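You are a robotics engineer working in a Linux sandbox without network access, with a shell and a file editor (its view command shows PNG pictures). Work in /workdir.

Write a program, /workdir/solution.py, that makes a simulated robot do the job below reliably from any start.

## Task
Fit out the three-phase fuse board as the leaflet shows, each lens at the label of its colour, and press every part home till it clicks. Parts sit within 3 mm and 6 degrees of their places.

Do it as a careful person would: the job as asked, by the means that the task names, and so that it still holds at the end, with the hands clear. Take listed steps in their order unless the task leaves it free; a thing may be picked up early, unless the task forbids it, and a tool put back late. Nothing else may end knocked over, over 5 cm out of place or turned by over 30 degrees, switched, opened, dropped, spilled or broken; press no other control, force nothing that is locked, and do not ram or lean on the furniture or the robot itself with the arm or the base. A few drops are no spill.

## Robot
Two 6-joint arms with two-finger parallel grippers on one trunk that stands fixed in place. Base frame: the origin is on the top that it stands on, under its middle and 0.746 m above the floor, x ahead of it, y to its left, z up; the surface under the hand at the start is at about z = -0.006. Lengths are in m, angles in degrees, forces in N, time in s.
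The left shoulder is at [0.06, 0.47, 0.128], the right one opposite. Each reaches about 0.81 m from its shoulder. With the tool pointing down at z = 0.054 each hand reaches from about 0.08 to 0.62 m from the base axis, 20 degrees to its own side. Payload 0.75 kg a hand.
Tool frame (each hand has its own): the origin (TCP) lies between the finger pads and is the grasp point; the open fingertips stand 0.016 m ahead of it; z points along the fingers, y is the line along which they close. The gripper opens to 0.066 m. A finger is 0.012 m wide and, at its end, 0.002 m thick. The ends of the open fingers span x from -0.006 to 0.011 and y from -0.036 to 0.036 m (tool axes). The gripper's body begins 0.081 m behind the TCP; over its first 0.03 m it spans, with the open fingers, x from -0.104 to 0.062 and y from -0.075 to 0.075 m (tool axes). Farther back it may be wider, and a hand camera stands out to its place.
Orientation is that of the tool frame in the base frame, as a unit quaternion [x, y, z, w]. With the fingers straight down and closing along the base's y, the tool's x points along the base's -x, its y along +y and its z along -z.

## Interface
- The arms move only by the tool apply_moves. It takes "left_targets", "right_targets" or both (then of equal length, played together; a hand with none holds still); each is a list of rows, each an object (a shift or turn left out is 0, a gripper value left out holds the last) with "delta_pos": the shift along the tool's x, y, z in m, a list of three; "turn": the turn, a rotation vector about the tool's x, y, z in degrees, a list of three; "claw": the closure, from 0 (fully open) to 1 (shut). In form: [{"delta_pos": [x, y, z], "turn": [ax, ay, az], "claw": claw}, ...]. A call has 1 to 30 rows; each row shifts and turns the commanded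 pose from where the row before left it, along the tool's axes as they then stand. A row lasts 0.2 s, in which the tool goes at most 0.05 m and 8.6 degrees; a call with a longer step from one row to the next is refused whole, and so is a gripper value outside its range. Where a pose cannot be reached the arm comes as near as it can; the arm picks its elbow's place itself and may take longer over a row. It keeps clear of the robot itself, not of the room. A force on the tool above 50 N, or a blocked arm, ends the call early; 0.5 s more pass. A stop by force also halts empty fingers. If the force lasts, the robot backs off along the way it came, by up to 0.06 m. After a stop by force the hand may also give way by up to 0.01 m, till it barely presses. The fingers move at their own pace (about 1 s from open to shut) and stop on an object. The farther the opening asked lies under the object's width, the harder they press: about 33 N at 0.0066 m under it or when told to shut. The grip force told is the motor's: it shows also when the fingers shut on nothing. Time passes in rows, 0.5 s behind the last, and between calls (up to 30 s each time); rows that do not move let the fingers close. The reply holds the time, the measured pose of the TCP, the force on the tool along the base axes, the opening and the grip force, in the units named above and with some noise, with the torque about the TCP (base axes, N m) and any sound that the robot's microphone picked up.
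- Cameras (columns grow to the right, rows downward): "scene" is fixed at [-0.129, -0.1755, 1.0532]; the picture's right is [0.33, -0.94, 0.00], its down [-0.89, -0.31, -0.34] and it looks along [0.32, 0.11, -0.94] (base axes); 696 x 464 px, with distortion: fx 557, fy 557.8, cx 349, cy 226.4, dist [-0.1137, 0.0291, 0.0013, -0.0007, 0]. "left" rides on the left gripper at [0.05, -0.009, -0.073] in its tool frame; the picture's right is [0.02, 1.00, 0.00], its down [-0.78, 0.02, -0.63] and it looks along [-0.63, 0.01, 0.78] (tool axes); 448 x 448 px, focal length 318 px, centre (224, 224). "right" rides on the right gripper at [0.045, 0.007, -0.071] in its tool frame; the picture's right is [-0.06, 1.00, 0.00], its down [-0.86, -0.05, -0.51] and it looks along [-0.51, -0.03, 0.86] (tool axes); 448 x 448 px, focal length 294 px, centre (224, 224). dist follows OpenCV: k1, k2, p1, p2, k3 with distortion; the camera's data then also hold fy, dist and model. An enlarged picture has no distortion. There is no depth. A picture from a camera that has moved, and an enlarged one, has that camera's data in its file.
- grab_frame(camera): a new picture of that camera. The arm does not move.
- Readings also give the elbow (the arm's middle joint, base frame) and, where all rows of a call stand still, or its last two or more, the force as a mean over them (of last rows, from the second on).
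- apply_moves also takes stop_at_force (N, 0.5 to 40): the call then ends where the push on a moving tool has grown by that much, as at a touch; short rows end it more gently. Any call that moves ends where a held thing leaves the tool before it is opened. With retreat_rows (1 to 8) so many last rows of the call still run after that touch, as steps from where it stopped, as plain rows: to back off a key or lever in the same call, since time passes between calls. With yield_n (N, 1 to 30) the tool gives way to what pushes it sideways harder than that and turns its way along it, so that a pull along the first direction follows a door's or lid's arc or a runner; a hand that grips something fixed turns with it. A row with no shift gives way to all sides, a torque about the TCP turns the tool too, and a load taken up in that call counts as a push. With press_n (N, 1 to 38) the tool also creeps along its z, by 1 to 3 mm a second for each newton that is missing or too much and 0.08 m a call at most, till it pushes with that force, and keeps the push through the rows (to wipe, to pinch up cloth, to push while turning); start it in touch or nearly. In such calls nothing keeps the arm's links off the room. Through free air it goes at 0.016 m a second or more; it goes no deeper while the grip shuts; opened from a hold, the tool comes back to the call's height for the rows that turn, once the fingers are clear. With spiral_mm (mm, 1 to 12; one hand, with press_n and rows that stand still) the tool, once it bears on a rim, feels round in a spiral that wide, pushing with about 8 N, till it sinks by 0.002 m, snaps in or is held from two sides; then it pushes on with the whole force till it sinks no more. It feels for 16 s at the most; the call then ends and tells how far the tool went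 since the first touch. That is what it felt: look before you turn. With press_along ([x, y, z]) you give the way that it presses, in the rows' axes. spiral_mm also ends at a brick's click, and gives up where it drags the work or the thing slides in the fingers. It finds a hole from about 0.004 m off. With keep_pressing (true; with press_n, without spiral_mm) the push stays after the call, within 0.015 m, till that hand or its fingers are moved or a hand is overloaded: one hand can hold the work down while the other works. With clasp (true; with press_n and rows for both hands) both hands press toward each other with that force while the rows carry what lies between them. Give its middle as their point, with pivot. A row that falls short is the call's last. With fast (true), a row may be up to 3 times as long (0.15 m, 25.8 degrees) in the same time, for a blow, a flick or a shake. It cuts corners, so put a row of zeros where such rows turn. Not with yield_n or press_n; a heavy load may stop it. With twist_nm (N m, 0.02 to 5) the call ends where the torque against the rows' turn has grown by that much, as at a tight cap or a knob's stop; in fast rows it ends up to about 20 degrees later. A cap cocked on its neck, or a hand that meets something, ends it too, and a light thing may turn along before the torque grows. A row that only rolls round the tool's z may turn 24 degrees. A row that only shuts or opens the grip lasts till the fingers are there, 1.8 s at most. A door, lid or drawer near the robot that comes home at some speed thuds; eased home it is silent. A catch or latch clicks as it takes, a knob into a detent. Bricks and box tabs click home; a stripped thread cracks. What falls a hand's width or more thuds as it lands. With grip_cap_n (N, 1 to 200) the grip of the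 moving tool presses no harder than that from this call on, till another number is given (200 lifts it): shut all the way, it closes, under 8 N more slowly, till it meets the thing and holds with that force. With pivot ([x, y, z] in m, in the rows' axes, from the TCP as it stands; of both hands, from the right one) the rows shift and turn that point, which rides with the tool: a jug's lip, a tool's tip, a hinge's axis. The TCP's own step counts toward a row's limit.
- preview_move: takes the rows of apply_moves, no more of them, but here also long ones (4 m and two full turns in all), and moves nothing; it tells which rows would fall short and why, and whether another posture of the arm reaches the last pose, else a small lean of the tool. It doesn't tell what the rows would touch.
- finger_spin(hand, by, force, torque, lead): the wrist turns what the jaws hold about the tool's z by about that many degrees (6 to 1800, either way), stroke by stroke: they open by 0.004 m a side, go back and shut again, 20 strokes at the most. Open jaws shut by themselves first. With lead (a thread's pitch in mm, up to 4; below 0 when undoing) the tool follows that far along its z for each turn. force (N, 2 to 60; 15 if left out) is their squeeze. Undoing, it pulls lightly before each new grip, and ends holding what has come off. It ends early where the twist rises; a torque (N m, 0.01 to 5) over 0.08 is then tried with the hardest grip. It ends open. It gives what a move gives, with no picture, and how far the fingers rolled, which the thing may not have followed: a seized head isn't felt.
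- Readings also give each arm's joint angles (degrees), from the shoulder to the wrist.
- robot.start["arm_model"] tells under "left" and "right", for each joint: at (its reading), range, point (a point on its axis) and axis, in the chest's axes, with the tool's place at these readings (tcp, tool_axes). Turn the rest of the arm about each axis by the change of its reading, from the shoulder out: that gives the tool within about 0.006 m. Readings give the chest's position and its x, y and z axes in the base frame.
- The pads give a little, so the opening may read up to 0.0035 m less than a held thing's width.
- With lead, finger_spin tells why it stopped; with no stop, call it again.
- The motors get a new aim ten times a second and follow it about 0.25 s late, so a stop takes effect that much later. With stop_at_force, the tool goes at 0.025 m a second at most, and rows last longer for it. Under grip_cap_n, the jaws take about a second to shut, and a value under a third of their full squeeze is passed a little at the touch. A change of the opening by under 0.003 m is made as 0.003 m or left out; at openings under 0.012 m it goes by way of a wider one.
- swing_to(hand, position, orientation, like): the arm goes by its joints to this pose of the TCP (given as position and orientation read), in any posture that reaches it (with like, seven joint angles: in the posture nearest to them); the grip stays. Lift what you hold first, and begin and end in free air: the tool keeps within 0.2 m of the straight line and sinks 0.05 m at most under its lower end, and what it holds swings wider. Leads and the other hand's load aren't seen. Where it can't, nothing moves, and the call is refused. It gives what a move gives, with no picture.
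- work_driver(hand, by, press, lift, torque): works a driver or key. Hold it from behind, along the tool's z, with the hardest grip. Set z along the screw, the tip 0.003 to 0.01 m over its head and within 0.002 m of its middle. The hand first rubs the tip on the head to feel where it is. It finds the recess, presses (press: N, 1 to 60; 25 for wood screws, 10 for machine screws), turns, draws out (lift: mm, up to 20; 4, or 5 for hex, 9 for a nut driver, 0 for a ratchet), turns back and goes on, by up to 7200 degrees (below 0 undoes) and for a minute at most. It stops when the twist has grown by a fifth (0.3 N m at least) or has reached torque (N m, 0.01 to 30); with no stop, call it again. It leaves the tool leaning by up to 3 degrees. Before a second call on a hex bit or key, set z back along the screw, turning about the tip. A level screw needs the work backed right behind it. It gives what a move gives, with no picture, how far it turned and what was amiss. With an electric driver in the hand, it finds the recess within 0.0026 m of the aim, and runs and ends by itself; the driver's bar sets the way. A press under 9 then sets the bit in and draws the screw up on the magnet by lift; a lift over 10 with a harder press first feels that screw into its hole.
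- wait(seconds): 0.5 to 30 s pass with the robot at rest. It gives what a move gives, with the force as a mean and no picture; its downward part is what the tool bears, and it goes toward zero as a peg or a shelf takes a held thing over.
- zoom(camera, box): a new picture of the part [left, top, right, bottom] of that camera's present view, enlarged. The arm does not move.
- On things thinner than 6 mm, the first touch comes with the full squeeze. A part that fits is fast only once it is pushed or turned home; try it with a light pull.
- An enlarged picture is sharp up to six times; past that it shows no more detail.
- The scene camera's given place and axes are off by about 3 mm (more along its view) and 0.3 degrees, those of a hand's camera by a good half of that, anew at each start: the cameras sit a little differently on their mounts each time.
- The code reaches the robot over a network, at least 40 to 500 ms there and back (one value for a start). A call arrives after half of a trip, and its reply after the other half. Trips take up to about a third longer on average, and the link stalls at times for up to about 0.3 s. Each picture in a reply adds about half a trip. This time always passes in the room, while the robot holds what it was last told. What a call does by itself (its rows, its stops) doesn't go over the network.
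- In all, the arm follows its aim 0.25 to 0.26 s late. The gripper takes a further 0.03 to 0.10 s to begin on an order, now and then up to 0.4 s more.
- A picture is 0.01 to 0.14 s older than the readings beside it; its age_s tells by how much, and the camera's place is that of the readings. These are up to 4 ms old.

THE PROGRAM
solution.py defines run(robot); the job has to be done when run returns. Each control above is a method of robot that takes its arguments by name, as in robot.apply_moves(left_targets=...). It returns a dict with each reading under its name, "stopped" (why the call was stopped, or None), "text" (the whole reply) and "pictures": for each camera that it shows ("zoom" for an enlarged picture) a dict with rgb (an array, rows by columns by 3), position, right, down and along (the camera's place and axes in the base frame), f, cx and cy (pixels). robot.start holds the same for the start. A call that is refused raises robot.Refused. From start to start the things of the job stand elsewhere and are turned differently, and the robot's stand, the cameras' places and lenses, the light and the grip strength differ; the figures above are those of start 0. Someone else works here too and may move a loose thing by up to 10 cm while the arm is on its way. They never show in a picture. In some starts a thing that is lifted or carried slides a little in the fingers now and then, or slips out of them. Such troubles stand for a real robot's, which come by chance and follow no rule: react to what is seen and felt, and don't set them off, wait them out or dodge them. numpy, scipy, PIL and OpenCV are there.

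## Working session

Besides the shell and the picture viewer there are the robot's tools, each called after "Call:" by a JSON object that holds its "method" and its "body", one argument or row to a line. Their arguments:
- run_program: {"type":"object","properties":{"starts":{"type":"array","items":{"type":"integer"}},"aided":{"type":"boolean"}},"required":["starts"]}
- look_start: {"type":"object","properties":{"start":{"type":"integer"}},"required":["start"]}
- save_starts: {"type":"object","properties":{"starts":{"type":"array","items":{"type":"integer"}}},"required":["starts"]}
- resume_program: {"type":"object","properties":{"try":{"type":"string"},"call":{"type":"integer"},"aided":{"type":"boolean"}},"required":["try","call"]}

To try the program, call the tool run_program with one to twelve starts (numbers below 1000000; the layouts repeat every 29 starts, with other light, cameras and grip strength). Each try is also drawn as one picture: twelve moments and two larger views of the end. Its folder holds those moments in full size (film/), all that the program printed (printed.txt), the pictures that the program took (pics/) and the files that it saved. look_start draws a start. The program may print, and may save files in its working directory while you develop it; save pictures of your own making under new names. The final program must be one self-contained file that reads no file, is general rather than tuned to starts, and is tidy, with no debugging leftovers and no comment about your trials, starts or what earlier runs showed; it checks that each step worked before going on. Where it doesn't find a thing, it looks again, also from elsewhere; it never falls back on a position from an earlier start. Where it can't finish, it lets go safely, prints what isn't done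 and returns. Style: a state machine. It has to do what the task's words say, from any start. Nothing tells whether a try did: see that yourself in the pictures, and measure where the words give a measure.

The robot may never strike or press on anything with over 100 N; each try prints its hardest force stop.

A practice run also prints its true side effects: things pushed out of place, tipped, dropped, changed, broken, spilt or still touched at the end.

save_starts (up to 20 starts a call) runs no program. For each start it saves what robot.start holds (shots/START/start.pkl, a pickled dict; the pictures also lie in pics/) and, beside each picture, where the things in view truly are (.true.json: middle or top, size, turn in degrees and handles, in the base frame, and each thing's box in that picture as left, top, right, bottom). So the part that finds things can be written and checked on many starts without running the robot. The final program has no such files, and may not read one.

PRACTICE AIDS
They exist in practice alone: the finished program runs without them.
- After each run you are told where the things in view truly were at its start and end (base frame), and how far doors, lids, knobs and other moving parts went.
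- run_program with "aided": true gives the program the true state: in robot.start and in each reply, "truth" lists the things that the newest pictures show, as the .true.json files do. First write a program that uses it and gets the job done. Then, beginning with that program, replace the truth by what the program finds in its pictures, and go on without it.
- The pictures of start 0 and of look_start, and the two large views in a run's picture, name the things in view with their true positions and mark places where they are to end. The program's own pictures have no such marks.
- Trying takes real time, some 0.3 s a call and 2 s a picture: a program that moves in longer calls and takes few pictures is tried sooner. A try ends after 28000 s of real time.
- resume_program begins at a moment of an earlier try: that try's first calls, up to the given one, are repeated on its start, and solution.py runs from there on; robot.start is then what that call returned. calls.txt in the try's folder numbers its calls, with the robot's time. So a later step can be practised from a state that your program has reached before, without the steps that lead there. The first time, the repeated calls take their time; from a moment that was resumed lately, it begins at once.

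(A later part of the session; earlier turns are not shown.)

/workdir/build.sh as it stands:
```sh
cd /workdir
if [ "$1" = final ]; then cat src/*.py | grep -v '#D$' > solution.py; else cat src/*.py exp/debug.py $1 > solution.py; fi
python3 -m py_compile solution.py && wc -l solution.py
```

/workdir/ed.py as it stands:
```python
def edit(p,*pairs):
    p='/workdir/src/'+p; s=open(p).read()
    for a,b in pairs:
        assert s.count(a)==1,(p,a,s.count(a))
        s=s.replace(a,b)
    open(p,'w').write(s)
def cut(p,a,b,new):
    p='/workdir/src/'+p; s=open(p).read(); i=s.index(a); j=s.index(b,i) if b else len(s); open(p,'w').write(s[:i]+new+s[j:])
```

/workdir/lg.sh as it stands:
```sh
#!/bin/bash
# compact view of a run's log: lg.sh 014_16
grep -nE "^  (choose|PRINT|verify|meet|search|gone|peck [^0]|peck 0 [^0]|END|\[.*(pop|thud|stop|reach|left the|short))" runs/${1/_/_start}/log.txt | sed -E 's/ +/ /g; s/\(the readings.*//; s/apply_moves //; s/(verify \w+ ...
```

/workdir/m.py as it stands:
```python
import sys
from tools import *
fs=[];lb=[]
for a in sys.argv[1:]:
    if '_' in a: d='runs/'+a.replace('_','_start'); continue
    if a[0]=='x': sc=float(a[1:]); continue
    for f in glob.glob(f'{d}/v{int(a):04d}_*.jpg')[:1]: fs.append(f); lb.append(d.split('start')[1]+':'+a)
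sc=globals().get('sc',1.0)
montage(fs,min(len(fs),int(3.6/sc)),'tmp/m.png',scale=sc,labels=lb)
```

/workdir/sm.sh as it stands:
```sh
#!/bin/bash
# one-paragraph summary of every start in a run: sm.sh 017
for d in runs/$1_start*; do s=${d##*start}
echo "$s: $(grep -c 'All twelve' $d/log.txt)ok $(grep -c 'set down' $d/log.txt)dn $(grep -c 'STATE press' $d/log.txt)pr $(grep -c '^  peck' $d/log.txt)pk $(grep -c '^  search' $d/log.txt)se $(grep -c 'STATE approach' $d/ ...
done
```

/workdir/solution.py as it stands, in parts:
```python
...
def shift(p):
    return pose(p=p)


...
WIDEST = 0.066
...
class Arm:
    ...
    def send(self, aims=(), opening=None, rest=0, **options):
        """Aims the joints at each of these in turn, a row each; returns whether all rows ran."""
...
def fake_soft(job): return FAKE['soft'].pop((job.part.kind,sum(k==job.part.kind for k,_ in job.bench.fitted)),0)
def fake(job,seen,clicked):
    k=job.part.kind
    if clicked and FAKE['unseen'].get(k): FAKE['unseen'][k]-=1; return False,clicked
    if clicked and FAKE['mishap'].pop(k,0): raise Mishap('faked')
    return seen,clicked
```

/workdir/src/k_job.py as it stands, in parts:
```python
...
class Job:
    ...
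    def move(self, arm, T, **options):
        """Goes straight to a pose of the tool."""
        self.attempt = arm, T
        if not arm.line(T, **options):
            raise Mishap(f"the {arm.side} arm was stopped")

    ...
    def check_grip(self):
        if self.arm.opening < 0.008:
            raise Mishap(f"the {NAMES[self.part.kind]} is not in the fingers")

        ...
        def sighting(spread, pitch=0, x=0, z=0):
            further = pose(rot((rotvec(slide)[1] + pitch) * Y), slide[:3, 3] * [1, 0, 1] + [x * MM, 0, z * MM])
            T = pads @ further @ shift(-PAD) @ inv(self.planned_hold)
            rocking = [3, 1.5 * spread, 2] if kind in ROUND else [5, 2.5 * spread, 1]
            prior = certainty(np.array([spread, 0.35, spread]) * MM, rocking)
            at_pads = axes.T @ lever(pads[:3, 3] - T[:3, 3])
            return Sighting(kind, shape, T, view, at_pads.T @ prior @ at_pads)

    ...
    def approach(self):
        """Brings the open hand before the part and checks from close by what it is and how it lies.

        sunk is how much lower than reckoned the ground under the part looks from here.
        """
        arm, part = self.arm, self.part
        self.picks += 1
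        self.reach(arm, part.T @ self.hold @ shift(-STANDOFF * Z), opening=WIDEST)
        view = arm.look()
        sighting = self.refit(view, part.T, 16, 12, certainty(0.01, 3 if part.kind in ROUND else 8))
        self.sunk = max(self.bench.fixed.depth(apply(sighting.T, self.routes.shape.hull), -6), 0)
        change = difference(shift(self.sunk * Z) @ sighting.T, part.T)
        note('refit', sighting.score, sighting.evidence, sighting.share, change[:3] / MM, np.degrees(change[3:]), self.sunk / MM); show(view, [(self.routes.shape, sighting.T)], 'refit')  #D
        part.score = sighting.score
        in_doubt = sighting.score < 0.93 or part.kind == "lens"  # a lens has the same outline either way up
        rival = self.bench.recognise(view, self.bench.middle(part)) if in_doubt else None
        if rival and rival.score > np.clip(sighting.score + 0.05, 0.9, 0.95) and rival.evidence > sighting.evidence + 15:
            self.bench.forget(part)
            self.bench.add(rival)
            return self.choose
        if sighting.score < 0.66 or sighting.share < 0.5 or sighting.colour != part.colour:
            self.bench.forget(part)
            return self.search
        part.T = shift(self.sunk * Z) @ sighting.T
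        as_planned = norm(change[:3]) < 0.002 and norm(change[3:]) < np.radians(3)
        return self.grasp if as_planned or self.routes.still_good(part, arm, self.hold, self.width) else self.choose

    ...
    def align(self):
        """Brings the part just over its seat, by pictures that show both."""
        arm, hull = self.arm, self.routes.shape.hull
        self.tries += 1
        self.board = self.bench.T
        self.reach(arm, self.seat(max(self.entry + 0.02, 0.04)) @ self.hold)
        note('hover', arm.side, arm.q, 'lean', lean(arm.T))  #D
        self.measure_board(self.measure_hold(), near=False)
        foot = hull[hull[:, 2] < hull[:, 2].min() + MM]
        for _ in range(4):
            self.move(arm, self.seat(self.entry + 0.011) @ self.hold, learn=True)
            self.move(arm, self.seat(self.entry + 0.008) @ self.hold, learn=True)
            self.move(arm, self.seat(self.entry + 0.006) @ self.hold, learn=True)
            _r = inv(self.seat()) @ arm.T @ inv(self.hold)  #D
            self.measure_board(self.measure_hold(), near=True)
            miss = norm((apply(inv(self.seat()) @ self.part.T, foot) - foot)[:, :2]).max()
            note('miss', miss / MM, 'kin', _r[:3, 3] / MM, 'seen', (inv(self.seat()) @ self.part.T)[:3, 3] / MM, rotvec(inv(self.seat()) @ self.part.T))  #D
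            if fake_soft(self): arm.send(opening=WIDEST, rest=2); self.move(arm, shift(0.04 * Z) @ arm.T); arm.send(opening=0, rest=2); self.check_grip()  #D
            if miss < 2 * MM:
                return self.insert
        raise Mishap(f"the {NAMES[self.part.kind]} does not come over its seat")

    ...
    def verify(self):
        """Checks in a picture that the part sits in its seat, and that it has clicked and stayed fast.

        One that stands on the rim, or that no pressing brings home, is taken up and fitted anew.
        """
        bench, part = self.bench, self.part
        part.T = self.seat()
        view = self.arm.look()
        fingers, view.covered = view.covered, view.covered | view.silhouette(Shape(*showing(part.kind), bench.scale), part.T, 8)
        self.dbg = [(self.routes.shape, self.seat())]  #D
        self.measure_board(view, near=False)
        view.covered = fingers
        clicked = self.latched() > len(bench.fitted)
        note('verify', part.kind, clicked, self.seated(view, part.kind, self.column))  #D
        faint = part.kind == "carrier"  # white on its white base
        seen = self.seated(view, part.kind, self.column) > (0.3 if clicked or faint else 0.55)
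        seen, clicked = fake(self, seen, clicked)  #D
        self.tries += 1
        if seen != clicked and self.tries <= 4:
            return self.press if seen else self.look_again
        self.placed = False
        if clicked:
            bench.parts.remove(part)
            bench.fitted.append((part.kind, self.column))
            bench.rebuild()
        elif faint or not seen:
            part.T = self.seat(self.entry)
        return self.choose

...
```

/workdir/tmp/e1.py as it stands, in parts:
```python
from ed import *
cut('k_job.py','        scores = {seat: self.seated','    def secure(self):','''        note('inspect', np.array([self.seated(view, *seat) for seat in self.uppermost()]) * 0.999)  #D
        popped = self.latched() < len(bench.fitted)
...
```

Call:
{"method": "run_program", "body": {
  "starts": [106,112,113,114,115,116],
  "aided": true
}}

```text
start 106: the program ran to its end; ended at 1078 s after 776 calls; force stops 0; side effects: none; picture: runs/028_start106/film.png
truly, at the start (base frame, m): porcelain fuse base middle [0.499, 0.25, 0.012], turned -167.0 degrees; porcelain fuse base middle [0.311, 0.363, 0.018], turned -174.0 degrees; porcelain fuse base middle [0.422, 0.159, 0.026], turned 98.0 degrees; panel lamp body middle [0.352, -0.219, 0.032], turned -8.0 degrees; panel lamp body middle [0.406, -0.32, 0.03], turned 25.0 degrees; panel lamp body middle [0.394, -0.372, 0.03], turned -59.0 degrees; porcelain fuse carrier middle [0.396, 0.372, 0.012], turned 111.0 degrees; porcelain fuse carrier middle [0.134, -0.04, 0.011], turned -163.0 degrees; porcelain fuse carrier middle [0.311, 0.151, 0.023], turned -45.0 degrees; lamp lens middle [0.248, -0.314, 0.02], turned 36.0 degrees; lamp lens middle [0.192,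 -0.27, 0.02], turned 149.0 degrees; lamp lens middle [0.26, -0.269, 0.02], turned -134.0 degrees; three-phase fuse board middle [0.311, -0.028, 0.03], turned -94.0 degrees; fuse board kit board middle [0.311, -0.028, 0.015], turned -94.0 degrees; fuse board leaflet middle [0.566, -0.039, 0.13], turned -97.0 degrees; yellow link plug middle [0.221, 0.462, 0.002], turned 103.0 degrees
truly, at the end (base frame, m): porcelain fuse base middle [0.284, -0.027, 0.058], turned -93.0 degrees; porcelain fuse base middle [0.28, -0.097, 0.058], turned 87.0 degrees; porcelain fuse base middle [0.289, 0.042, 0.058], turned 87.0 degrees; panel lamp body middle [0.366, 0.038, 0.05], turned 18.0 degrees; panel lamp body middle [0.362, -0.032, 0.05], turned 124.0 degrees; panel lamp body middle [0.357, -0.102, 0.05], turned -123.0 degrees; porcelain fuse carrier middle [0.284, -0.027, 0.081], turned 87.0 degrees; porcelain fuse carrier middle [0.289, 0.042, 0.081], turned -93.0 degrees; porcelain fuse carrier middle [0.28, -0.097, 0.081], turned -93.0 degrees; lamp lens middle [0.366, 0.038, 0.072], turned -58.0 degrees; lamp lens middle [0.362, -0.032, 0.072], turned 160.0 degrees; lamp lens middle [0.357, -0.102, 0.072], turned -138.0 degrees; yellow link plug middle [0.221, 0.462, 0.002], turned 103.0 degrees; yellow link lead middle [0.288, 0.512, -0.001]; yellow link plug middle [0.191, -0.516, 0.002], turned 106.0 degrees; yellow link lead middle [0.262, -0.538, -0.001]

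start 112: the program ran to its end; ended at 704 s after 513 calls; force stops 0; side effects: none; picture: runs/028_start112/film.png
truly, at the start (base frame, m): porcelain fuse base middle [0.248, 0.428, 0.018], turned 5.0 degrees; porcelain fuse base middle [0.452, 0.343, 0.018], turned -119.0 degrees; porcelain fuse base middle [0.378, 0.259, 0.027], turned -42.0 degrees; panel lamp body middle [0.445, -0.137, 0.031], turned -123.0 degrees; panel lamp body middle [0.23, -0.017, 0.03], turned 17.0 degrees; panel lamp body middle [0.376, -0.36, 0.014], turned 103.0 degrees; porcelain fuse carrier middle [0.325, 0.405, 0.023], turned 77.0 degrees; porcelain fuse carrier middle [0.188, 0.352, 0.023], turned -34.0 degrees; lamp lens middle [0.24, -0.209, 0.021], turned 110.0 degrees; lamp lens middle [0.284, -0.359, 0.009], turned 52.0 degrees; lamp lens middle [0.318, -0.156, 0.021], turned -45.0 degrees; three-phase fuse board middle [0.344, 0.048, 0.03], turned -85.0 degrees; fuse board kit board middle [0.344, 0.048, 0.015], turned -85.0 degrees; fuse board leaflet middle [0.607, 0.025, 0.121], turned -85.0 degrees; yellow link plug middle [0.188, 0.604, 0.002], turned 150.0 degrees; yellow link plug middle [0.131, 0.598, 0.002], turned 147.0 degrees
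truly, at the end (base frame, m): porcelain fuse base middle [0.323, -0.024, 0.059], turned -84.0 degrees; porcelain fuse base middle [0.31, 0.115, 0.059], turned 95.0 degrees; porcelain fuse base middle [0.317, 0.045, 0.059], turned -85.0 degrees; panel lamp body middle [0.401, -0.017, 0.05], turned -74.0 degrees; panel lamp body middle [0.387, 0.122, 0.05], turned 21.0 degrees; panel lamp body middle [0.394, 0.053, 0.05], turned -176.0 degrees; porcelain fuse carrier middle [0.31, 0.115, 0.081], turned -85.0 degrees; porcelain fuse carrier middle [0.323, -0.024, 0.081], turned 96.0 degrees; porcelain fuse carrier middle [0.317, 0.045, 0.081], turned -85.0 degrees; lamp lens middle [0.387, 0.122, 0.072], turned 70.0 degrees; lamp lens middle [0.394, 0.053, 0.072], turned 72.0 degrees; lamp lens middle [0.401, -0.017, 0.072], turned -58.0 degrees; yellow link plug middle [0.26, -0.465, 0.002], turned 85.0 degrees; yellow link plug middle [0.237, -0.481, 0.002], turned 69.0 degrees; yellow link lead middle [0.318, -0.494, 0.0]; yellow link plug middle [0.188, 0.604, 0.002], turned 150.0 degrees

start 113: the program ran to its end; ended at 892 s after 646 calls; force stops 0; side effects: none; picture: runs/028_start113/film.png
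truly, at the start (base frame, m): porcelain fuse base middle [0.226, 0.485, 0.007], turned 83.0 degrees; porcelain fuse base middle [0.342, 0.405, 0.019], turned -137.0 degrees; porcelain fuse base middle [0.379, 0.307, 0.016], turned 104.0 degrees; panel lamp body middle [0.43, -0.086, 0.023], turned 122.0 degrees; panel lamp body middle [0.191, -0.021, 0.023], turned 116.0 degrees; panel lamp body middle [0.172, -0.143, 0.011], turned 97.0 degrees; porcelain fuse carrier middle [0.244, 0.397, 0.022], turned -88.0 degrees; porcelain fuse carrier middle [0.134, 0.304, 0.008], turned -133.0 degrees; porcelain fuse carrier middle [0.278, 0.302, 0.016], turned 81.0 degrees; lamp lens middle [0.28, -0.15, 0.013], turned 10.0 degrees; lamp lens middle [0.262, -0.098, 0.013], turned -106.0 degrees; lamp lens middle [0.233, -0.194, 0.013], turned -120.0 degrees; three-phase fuse board middle [0.31, 0.087, 0.022], turned -88.0 degrees; fuse board kit board middle [0.31, 0.087, 0.008], turned -88.0 degrees; fuse board leaflet middle [0.568, 0.09, 0.131], turned -88.0 degrees; yellow link lead middle [0.232, 0.603, -0.008]
truly, at the end (base frame, m): porcelain fuse base middle [0.283, 0.086, 0.05], turned 92.0 degrees; porcelain fuse base middle [0.285, 0.018, 0.05], turned 92.0 degrees; porcelain fuse base middle [0.281, 0.154, 0.05], turned -88.0 degrees; panel lamp body middle [0.36, 0.02, 0.042], turned -163.0 degrees; panel lamp body middle [0.356, 0.156, 0.042], turned -122.0 degrees; panel lamp body middle [0.358, 0.088, 0.042], turned 110.0 degrees; porcelain fuse carrier middle [0.282, 0.086, 0.072], turned 92.0 degrees; porcelain fuse carrier middle [0.285, 0.018, 0.072], turned 92.0 degrees; porcelain fuse carrier middle [0.281, 0.154, 0.072], turned -88.0 degrees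; lamp lens middle [0.356, 0.156, 0.063], turned -19.0 degrees; lamp lens middle [0.358, 0.088, 0.063], turned 122.0 degrees; lamp lens middle [0.36, 0.02, 0.063], turned 75.0 degrees; yellow link plug middle [0.212, -0.457, -0.005], turned 89.0 degrees; yellow link lead middle [0.274, -0.43, -0.008]; yellow link plug middle [0.185, -0.425, -0.005], turned 82.0 degrees; yellow link lead middle [0.232, 0.603, -0.008]

start 114: the program ran to its end; ended at 694 s after 494 calls; force stops 0; side effects: none; picture: runs/028_start114/film.png
truly, at the start (base frame, m): porcelain fuse base middle [0.339, 0.332, 0.016], turned -173.0 degrees; porcelain fuse base middle [0.448, 0.364, 0.013], turned -29.0 degrees; porcelain fuse base middle [0.359, 0.173, 0.021], turned -32.0 degrees; panel lamp body middle [0.384, -0.187, 0.027], turned -139.0 degrees; panel lamp body middle [0.442, -0.399, 0.013], turned -151.0 degrees; panel lamp body middle [0.417, -0.33, 0.025], turned 28.0 degrees; porcelain fuse carrier middle [0.219, 0.278, 0.018], turned -54.0 degrees; porcelain fuse carrier middle [0.179, -0.032, 0.007], turned 167.0 degrees; porcelain fuse carrier middle [0.276, 0.177, 0.024], turned 8.0 degrees; lamp lens middle [0.256, -0.293, 0.015], turned -128.0 degrees; lamp lens middle [0.254, -0.376, 0.004], turned -133.0 degrees; lamp lens middle [0.329, -0.197, 0.015], turned 141.0 degrees; three-phase fuse board middle [0.333, -0.003, 0.024], turned -90.0 degrees; fuse board kit board middle [0.333, -0.003, 0.01], turned -90.0 degrees; fuse board leaflet middle [0.587, -0.017, 0.135], turned -90.0 degrees; yellow link plug middle [0.218, 0.505, -0.003], turned 90.0 degrees
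truly, at the end (base frame, m): porcelain fuse base middle [0.306, 0.063, 0.052], turned 90.0 degrees; porcelain fuse base middle [0.307, -0.071, 0.052], turned -89.0 degrees; porcelain fuse base middle [0.306, -0.004, 0.052], turned -90.0 degrees; porcelain fuse carrier middle [0.306, 0.063, 0.073], turned 90.0 degrees; porcelain fuse carrier middle [0.307, -0.071, 0.073], turned -89.0 degrees; porcelain fuse carrier middle [0.306, -0.004, 0.073], turned -90.0 degrees; lamp lens middle [0.38, 0.064, 0.065], turned -8.0 degrees; lamp lens middle [0.381, -0.003, 0.065], turned 33.0 degrees; lamp lens middle [0.381, -0.07, 0.065], turned 126.0 degrees; yellow link plug middle [0.218, 0.505, -0.003], turned 90.0 degrees; yellow link plug middle [0.23, 0.52, -0.003], turned 106.0 degrees; yellow link plug middle [0.243, -0.518, -0.003], turned 95.0 degrees; yellow link lead middle [0.301, 0.518, -0.005]; yellow link plug middle [0.197, -0.556, -0.003], turned 65.0 degrees; yellow link lead middle [0.293, -0.553, -0.005]

start 115: the program ran to its end; ended at 896 s after 610 calls; force stops 0; side effects: none; picture: runs/028_start115/film.png
truly, at the start (base frame, m): porcelain fuse base middle [0.432, 0.297, 0.018], turned -36.0 degrees; porcelain fuse base middle [0.389, 0.191, 0.025], turned 85.0 degrees; porcelain fuse base middle [0.4, 0.122, 0.025], turned 82.0 degrees; panel lamp body middle [0.351, -0.221, 0.031], turned 109.0 degrees; panel lamp body middle [0.196, -0.053, 0.029], turned -56.0 degrees; panel lamp body middle [0.312, -0.305, 0.03], turned 104.0 degrees; porcelain fuse carrier middle [0.28, 0.35, 0.011], turned 31.0 degrees; porcelain fuse carrier middle [0.187, 0.3, 0.011], turned 139.0 degrees; porcelain fuse carrier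 middle [0.278, 0.137, 0.028], turned -95.0 degrees; lamp lens middle [0.263, -0.211, 0.02], turned 40.0 degrees; lamp lens middle [0.18, -0.443, 0.009], turned 144.0 degrees; lamp lens middle [0.245, -0.284, 0.02], turned 13.0 degrees; three-phase fuse board middle [0.317, -0.047, 0.029], turned -95.0 degrees; fuse board kit board middle [0.317, -0.047, 0.015], turned -95.0 degrees; fuse board leaflet middle [0.573, -0.04, 0.13], turned -99.0 degrees; yellow link plug middle [0.293, 0.43, 0.002], turned 144.0 degrees
truly, at the end (base frame, m): porcelain fuse base middle [0.291, -0.045, 0.056], turned -94.0 degrees; porcelain fuse base middle [0.297, 0.022, 0.056], turned -95.0 degrees; porcelain fuse base middle [0.286, -0.111, 0.056], turned -95.0 degrees; panel lamp body middle [0.365, -0.051, 0.048], turned 94.0 degrees; panel lamp body middle [0.371, 0.016, 0.048], turned 89.0 degrees; panel lamp body middle [0.36, -0.117, 0.048], turned 114.0 degrees; porcelain fuse carrier middle [0.291, -0.045, 0.077], turned -94.0 degrees; porcelain fuse carrier middle [0.289, -0.078, 0.067], turned -93.0 degrees; porcelain fuse carrier middle [0.297, 0.022, 0.078], turned 85.0 degrees; lamp lens middle [0.263, -0.211, 0.02], turned 40.0 degrees; lamp lens middle [0.18, -0.443, 0.009], turned 144.0 degrees; lamp lens middle [0.245, -0.284, 0.02], turned 13.0 degrees; yellow link plug middle [0.207, 0.48, 0.002], turned 115.0 degrees; yellow link plug middle [0.293, 0.43, 0.002], turned 144.0 degrees; yellow link lead middle [0.3, 0.509, -0.001]; yellow link lead middle [0.212, -0.596, 0.0]

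start 116: the program ran to its end; ended at 1410 s after 888 calls; force stops 0; side effects: none; picture: runs/028_start116/film.png
truly, at the start (base frame, m): porcelain fuse base middle [0.273, 0.268, 0.016], turned 152.0 degrees; porcelain fuse base middle [0.383, 0.148, 0.023], turned -89.0 degrees; porcelain fuse base middle [0.384, 0.083, 0.023], turned -89.0 degrees; panel lamp body middle [0.441, -0.256, 0.027], turned 14.0 degrees; panel lamp body middle [0.448, -0.457, 0.027], turned 22.0 degrees; panel lamp body middle [0.196, -0.313, 0.016], turned -99.0 degrees; porcelain fuse carrier middle [0.176, -0.069, 0.013], turned 114.0 degrees; porcelain fuse carrier middle [0.269, 0.115, 0.021], turned -95.0 degrees; porcelain fuse carrier middle [0.275, 0.079, 0.026], turned -92.0 degrees; lamp lens middle [0.243, -0.378, 0.018], turned 43.0 degrees; lamp lens middle [0.254, -0.489, 0.006], turned -155.0 degrees; lamp lens middle [0.283, -0.316, 0.018], turned 94.0 degrees; yellow link lead middle [0.251, 0.389, -0.003]; yellow link plug middle [0.192, 0.443, -0.001], turned 71.0 degrees; three-phase fuse board middle [0.337, -0.104, 0.027], turned -89.0 degrees; fuse board kit board middle [0.337, -0.104, 0.012], turned -89.0 degrees
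truly, at the end (base frame, m): porcelain fuse base middle [0.308, -0.036, 0.055], turned 92.0 degrees; porcelain fuse base middle [0.31, -0.105, 0.055], turned 91.0 degrees; porcelain fuse base middle [0.312, -0.173, 0.055], turned 91.0 degrees; panel lamp body middle [0.388, -0.172, 0.046], turned 74.0 degrees; panel lamp body middle [0.385, -0.034, 0.046], turned 143.0 degrees; panel lamp body middle [0.386, -0.103, 0.046], turned -104.0 degrees; porcelain fuse carrier middle [0.31, -0.105, 0.077], turned 91.0 degrees; porcelain fuse carrier middle [0.311, -0.173, 0.077], turned -89.0 degrees; porcelain fuse carrier middle [0.309, -0.036, 0.077], turned -88.0 degrees; lamp lens middle [0.385, -0.034, 0.068], turned 119.0 degrees; lamp lens middle [0.386, -0.103, 0.068], turned 87.0 degrees; lamp lens middle [0.388, -0.172, 0.068], turned 96.0 degrees; yellow link plug middle [0.192, 0.443, -0.001], turned 71.0 degrees; yellow link lead middle [0.251, 0.389, -0.003]; yellow link plug middle [0.237, -0.645, -0.001], turned 81.0 degrees; yellow link lead middle [0.296, -0.648, -0.001]
```

```bash
cd /workdir; ./sm.sh 028 | sed -E 's/[0-9]+:align: the [a-z ]+ is not in the fingers\|//g' | cut -c1-250; for s in 115 116; do echo == $s; ./lg.sh 028_$s | cut -c1-110 | grep -A12 "carrier is not in" ; done; grep -A300 "carrier is not in" runs/028_start115/log.txt | grep recognise | tail -12
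```

```text
106: 1ok 5dn 8pr 12pk 4se 24ap 3ho | 424:align: the fuse carrier does not come over its seat|557:hand_over: the other hand could not take the part|572:hand_over: the other hand could not take the part|
112: 1ok 3dn 4pr 9pk 3se 15ap 0ho | 
113: 1ok 3dn 7pr 10pk 6se 18ap 2ho | 
114: 1ok 2dn 4pr 9pk 4se 14ap 0ho | 
115: 0ok 3dn 5pr 10pk 27se 21ap 0ho | 643:Not fitted (counted from the left): fuse carrier 3, lens 1, lens 2|
116: 1ok 7dn 9pr 12pk 19se 28ap 0ho | 
== 115
342: PRINT align: the fuse carrier is not in the fingers
347: verify carrier False 0.59
356: verify carrier False 0.52
364: verify carrier False 0.37
372: verify carrier False 0.34
381: verify carrier False 0.33
383: choose carrier 2 5.56 right [0.29 -0.12 0.09] tilt 0.1 y(0,16)p20 lean 19.9
395: search [0.30 0.40 0.01] 0 4.5
399: choose carrier 1 15.0 left [0.28 0.35 0.01] tilt 110.0 x(0,18)p60 lean 50.0
417: choose carrier 1 3.28 left [0.16 0.13 0.01] tilt 43.0 y(0,16)p10 lean 43.9
438: peck -0.3 0
444: peck -1.7 0
454: verify carrier True 0.82
== 116
356: PRINT align: the fuse carrier is not in the fingers
361: verify carrier False 0.45
369: verify carrier False 0.38
377: verify carrier False 0.59
385: verify carrier False 0.34
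393: verify carrier False 0.39
395: choose carrier 1 7.52 right [0.31 -0.10 0.09] tilt 0.57 y(0,17)p20 lean 19.6
407: search [0.28 -0.08 0.01] 1 2.82
411: choose carrier 0 0.59 left [0.28 0.08 0.03] tilt 0.24 y(0,16)p10 lean 9.81
432: peck -0.3 0
439: verify carrier True 0.53
441: choose carrier 2 28.5 right [0.32 -0.14 0.07] tilt 177.7 x(0,5)p135 lean 43.2
446: search [0.30 -0.08 0.01] 1 6.66
--
595: PRINT align: the fuse carrier is not in the fingers
600: verify carrier False 0.36
608: verify carrier False 0.36
616: verify carrier False 0.39
623: verify carrier False 0.33
631: verify carrier False 0.37
633: choose carrier 2 10.9 right [0.31 -0.17 0.09] tilt 0.22 y(0,17)p30 lean 30.2
645: search [0.22 0.40 0.01] 0 3.98
655: search [0.32 -0.14 0.01] 1 8.96
660: search [0.14 0.58 0.01] 0 5.83
674: search [0.10 0.52 0.01] 0 3.74
691: search [0.12 0.40 0.01] 0 10.6
704: search [0.38 0.10 0.01] 0 11.2
  recognise carrier 179.6 0.85 123.3 1 [0.31 -0.08 0.06]
  recognise carrier 32.3 0.25 -38.9 0.89 [0.43 -0.17 0.01]
  recognise base 92.3 0.63 70.8 1 [0.29 -0.08 0.07]
  recognise carrier 5.94 0.24 -46.4 1 [0.37 0.12 0.02]
  recognise carrier 179.8 0.87 114.5 1 [0.28 -0.08 0.06]
  recognise base 6.86 0.65 81.7 1 [0.29 -0.08 0.07]
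  recognise carrier 44.6 0.36 -11.1 1 [0.30 0.07 0.04]
  recognise lens 101.0 0.1 -17.1 0.43 [0.30 0.13 0.04]
  recognise carrier 179.9 1 136.2 1 [0.28 -0.08 0.06]
  recognise carrier 4.54 0.32 -23.2 1 [0.23 -0.08 0.04]
  recognise base 86.7 0.28 -42.7 1 [0.23 -0.11 0.04]
  recognise lamp 70.8 0.33 -18.0 0.85 [0.23 -0.00 0.04]
```

```bash
cd /workdir && sed -n '455,643p' runs/028_start115/log.txt | grep -E "choose|refit|nudge|blocked|closed|carrier 1[5-8]" | grep -v STATE | cut -c1-150 | tail -32; ls runs/028_start115 | grep -E "refit" | tail -6 | tr '\n' ' '
```

```text
  choose carrier 0 0 left [0.28 0.13 0.03] tilt 0.55 y(0,16)p0 lean 0.55
  refit 0.98 133.3 1 [-2.8 2.2 -0.1] [0.29 -0.09 0.21] 2.86
  closed 15.9 16.7
  recognise carrier 179.8 0.96 128.3 1 [0.28 -0.08 0.06]
  choose carrier 2 29.8 left [0.29 -0.08 0.07] tilt 179.8 x(0,5)p150 lean 29.9
  refit 0.55 43.2 1 [-0.5 6.3 4.0] [11.6 0.8 -4.6] 0
  recognise carrier 179.6 0.82 116.9 1 [0.30 -0.08 0.06]
  choose carrier 2 29.8 left [0.29 -0.08 0.07] tilt 179.6 x(0,5)p150 lean 29.9
  refit 0.55 41.2 1 [0.7 1.1 2.3] [10.0 -2.0 -0.9] 0
  recognise carrier 179.4 0.86 108.0 1 [0.31 -0.08 0.06]
  choose carrier 2 29.9 left [0.29 -0.08 0.07] tilt 179.4 x(0,5)p150 lean 30.5
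  refit 0.57 50.0 1 [-1.2 6.6 5.1] [11.7 0.3 -2.7] 0
  recognise carrier 179.7 0.91 126.3 1 [0.30 -0.08 0.06]
  choose carrier 2 29.9 left [0.29 -0.08 0.07] tilt 179.7 x(0,5)p150 lean 30.2
  refit 0.59 49.5 1 [-2.0 0.1 -1.0] [1.1 0.2 -0.4] 1.79
  recognise carrier 179.8 0.84 104.9 0.93 [0.30 -0.08 0.06]
  choose carrier 2 29.8 left [0.29 -0.08 0.07] tilt 179.8 x(0,5)p150 lean 30.1
  refit 0.59 51.5 1 [1.2 -0.0 2.5] [6.5 -1.2 -1.0] 0
  recognise carrier 179.6 0.95 126.1 1 [0.29 -0.08 0.06]
  choose carrier 2 29.8 left [0.29 -0.08 0.07] tilt 179.6 x(0,5)p150 lean 29.7
  refit 0.58 47.2 1 [-1.3 -0.3 -0.9] [0.90 0.03 0.03] 1.81
  recognise carrier 178.0 0.33 -21.5 1 [0.39 0.25 0.02]
  recognise carrier 174.0 0.32 -26.4 1 [0.39 0.25 0.02]
  recognise carrier 179.6 0.85 123.3 1 [0.31 -0.08 0.06]
  choose carrier 2 29.8 left [0.29 -0.08 0.07] tilt 179.6 x(0,5)p150 lean 29.6
  refit 0.57 43.1 1 [-1.2 0.1 -1.5] [0.93 0.11 0.57] 2.03
  recognise carrier 179.8 0.87 114.5 1 [0.28 -0.08 0.06]
  choose carrier 2 29.8 left [0.29 -0.08 0.07] tilt 179.8 x(0,5)p150 lean 29.8
  refit 0.51 31.4 1 [-0.4 2.0 2.1] [6.9 1.1 -4.1] 0
  recognise carrier 179.9 1 136.2 1 [0.28 -0.08 0.06]
v0502_refit.jpg v0509_refit.jpg v0514_refit.jpg v0521_refit.jpg v0587_refit.jpg v0597_refit.jpg 
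```

```bash
cd /workdir && python3 m.py 028_115 509 521 587; grep -h "^  refit" runs/02[0125]*/log.txt | awk '{printf "%.1f\n", $2-0.049}' | sort | uniq -c | tr '\n' ';'
```

```text
      2 -0.0;      3 0.0;      3 0.1;      1 0.2;      1 0.3;      5 0.6;      9 0.7;    142 0.8;    312 0.9;    201 1.0;
```

View /workdir/tmp/m.png

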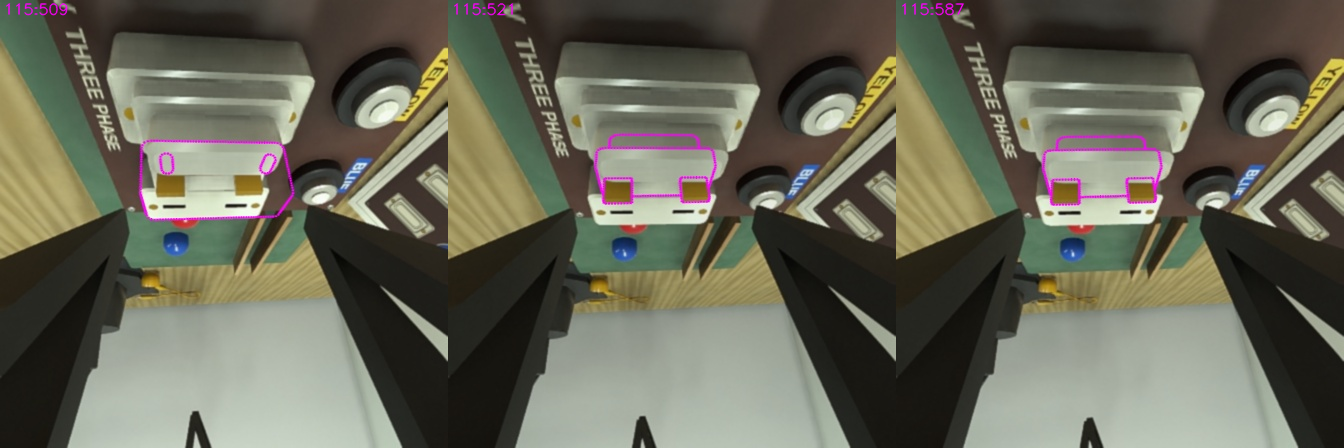

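```bash
cd /workdir && PYTHONPATH=. python3 - <<'E'
from ed import *
edit('k_job.py',
('''        if sighting.score < 0.66 or sighting.share < 0.5 or sighting.colour != part.colour:
''','''        if sighting.score < (0.66 if self.looks < 6 else 0.55) or sighting.share < 0.5 or sighting.colour != part.colour:
            arm.failures += [part.T @ self.hold] if self.looks else []
'''),
('''            if fake_soft(self): arm.send(opening=WIDEST, rest=2); self.move(arm, shift(0.04 * Z) @ arm.T); arm.send(opening=0, rest=2); self.check_grip()  #D
''',''),
('''        seen, clicked = fake(self, seen, clicked)  #D
''',''))
E
bash build.sh final; grep -nE "note\(|show\(|dbg|FORCE_|traceback|desc\(|open\(|truth|fake" solution.py; awk 'length>130' solution.py | wc -l; python3 -m pyflakes solution.py 2>&1 | head; cp solution.py final_v2.py; sed -n 1,30p solution.py
```

```text
2030 solution.py
0
python3.13: No module named pyflakes
"""Fits out the three-phase fuse board: bases, lamp bodies, carriers, lenses."""
import itertools

import cv2
import numpy as np
from scipy.spatial import ConvexHull
from scipy.spatial.transform import Rotation

MM = 0.001
X, Y, Z = np.eye(3)


# ---------------------------------------------------------------- poses

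def rot(vector):
    """Rotation matrix (or matrices) of a rotation vector in degrees."""
    vector = np.array(vector, float)
    return Rotation.from_rotvec(vector.reshape(-1, 3), degrees=True).as_matrix().reshape(vector.shape + (3,))


def rotvec(T):
    """Rotation vector in degrees of a pose or a rotation matrix."""
    return Rotation.from_matrix(T[..., :3, :3]).as_rotvec(degrees=True)


def pose(R=np.eye(3), p=(0, 0, 0)):
    R, p = np.asarray(R, float), np.asarray(p, float)
    T = np.zeros(np.broadcast_shapes(R.shape[:-2], p.shape[:-1]) + (4, 4))
    T[..., :3, :3], T[..., :3, 3], T[..., 3, 3] = R, p, 1
    return T
```

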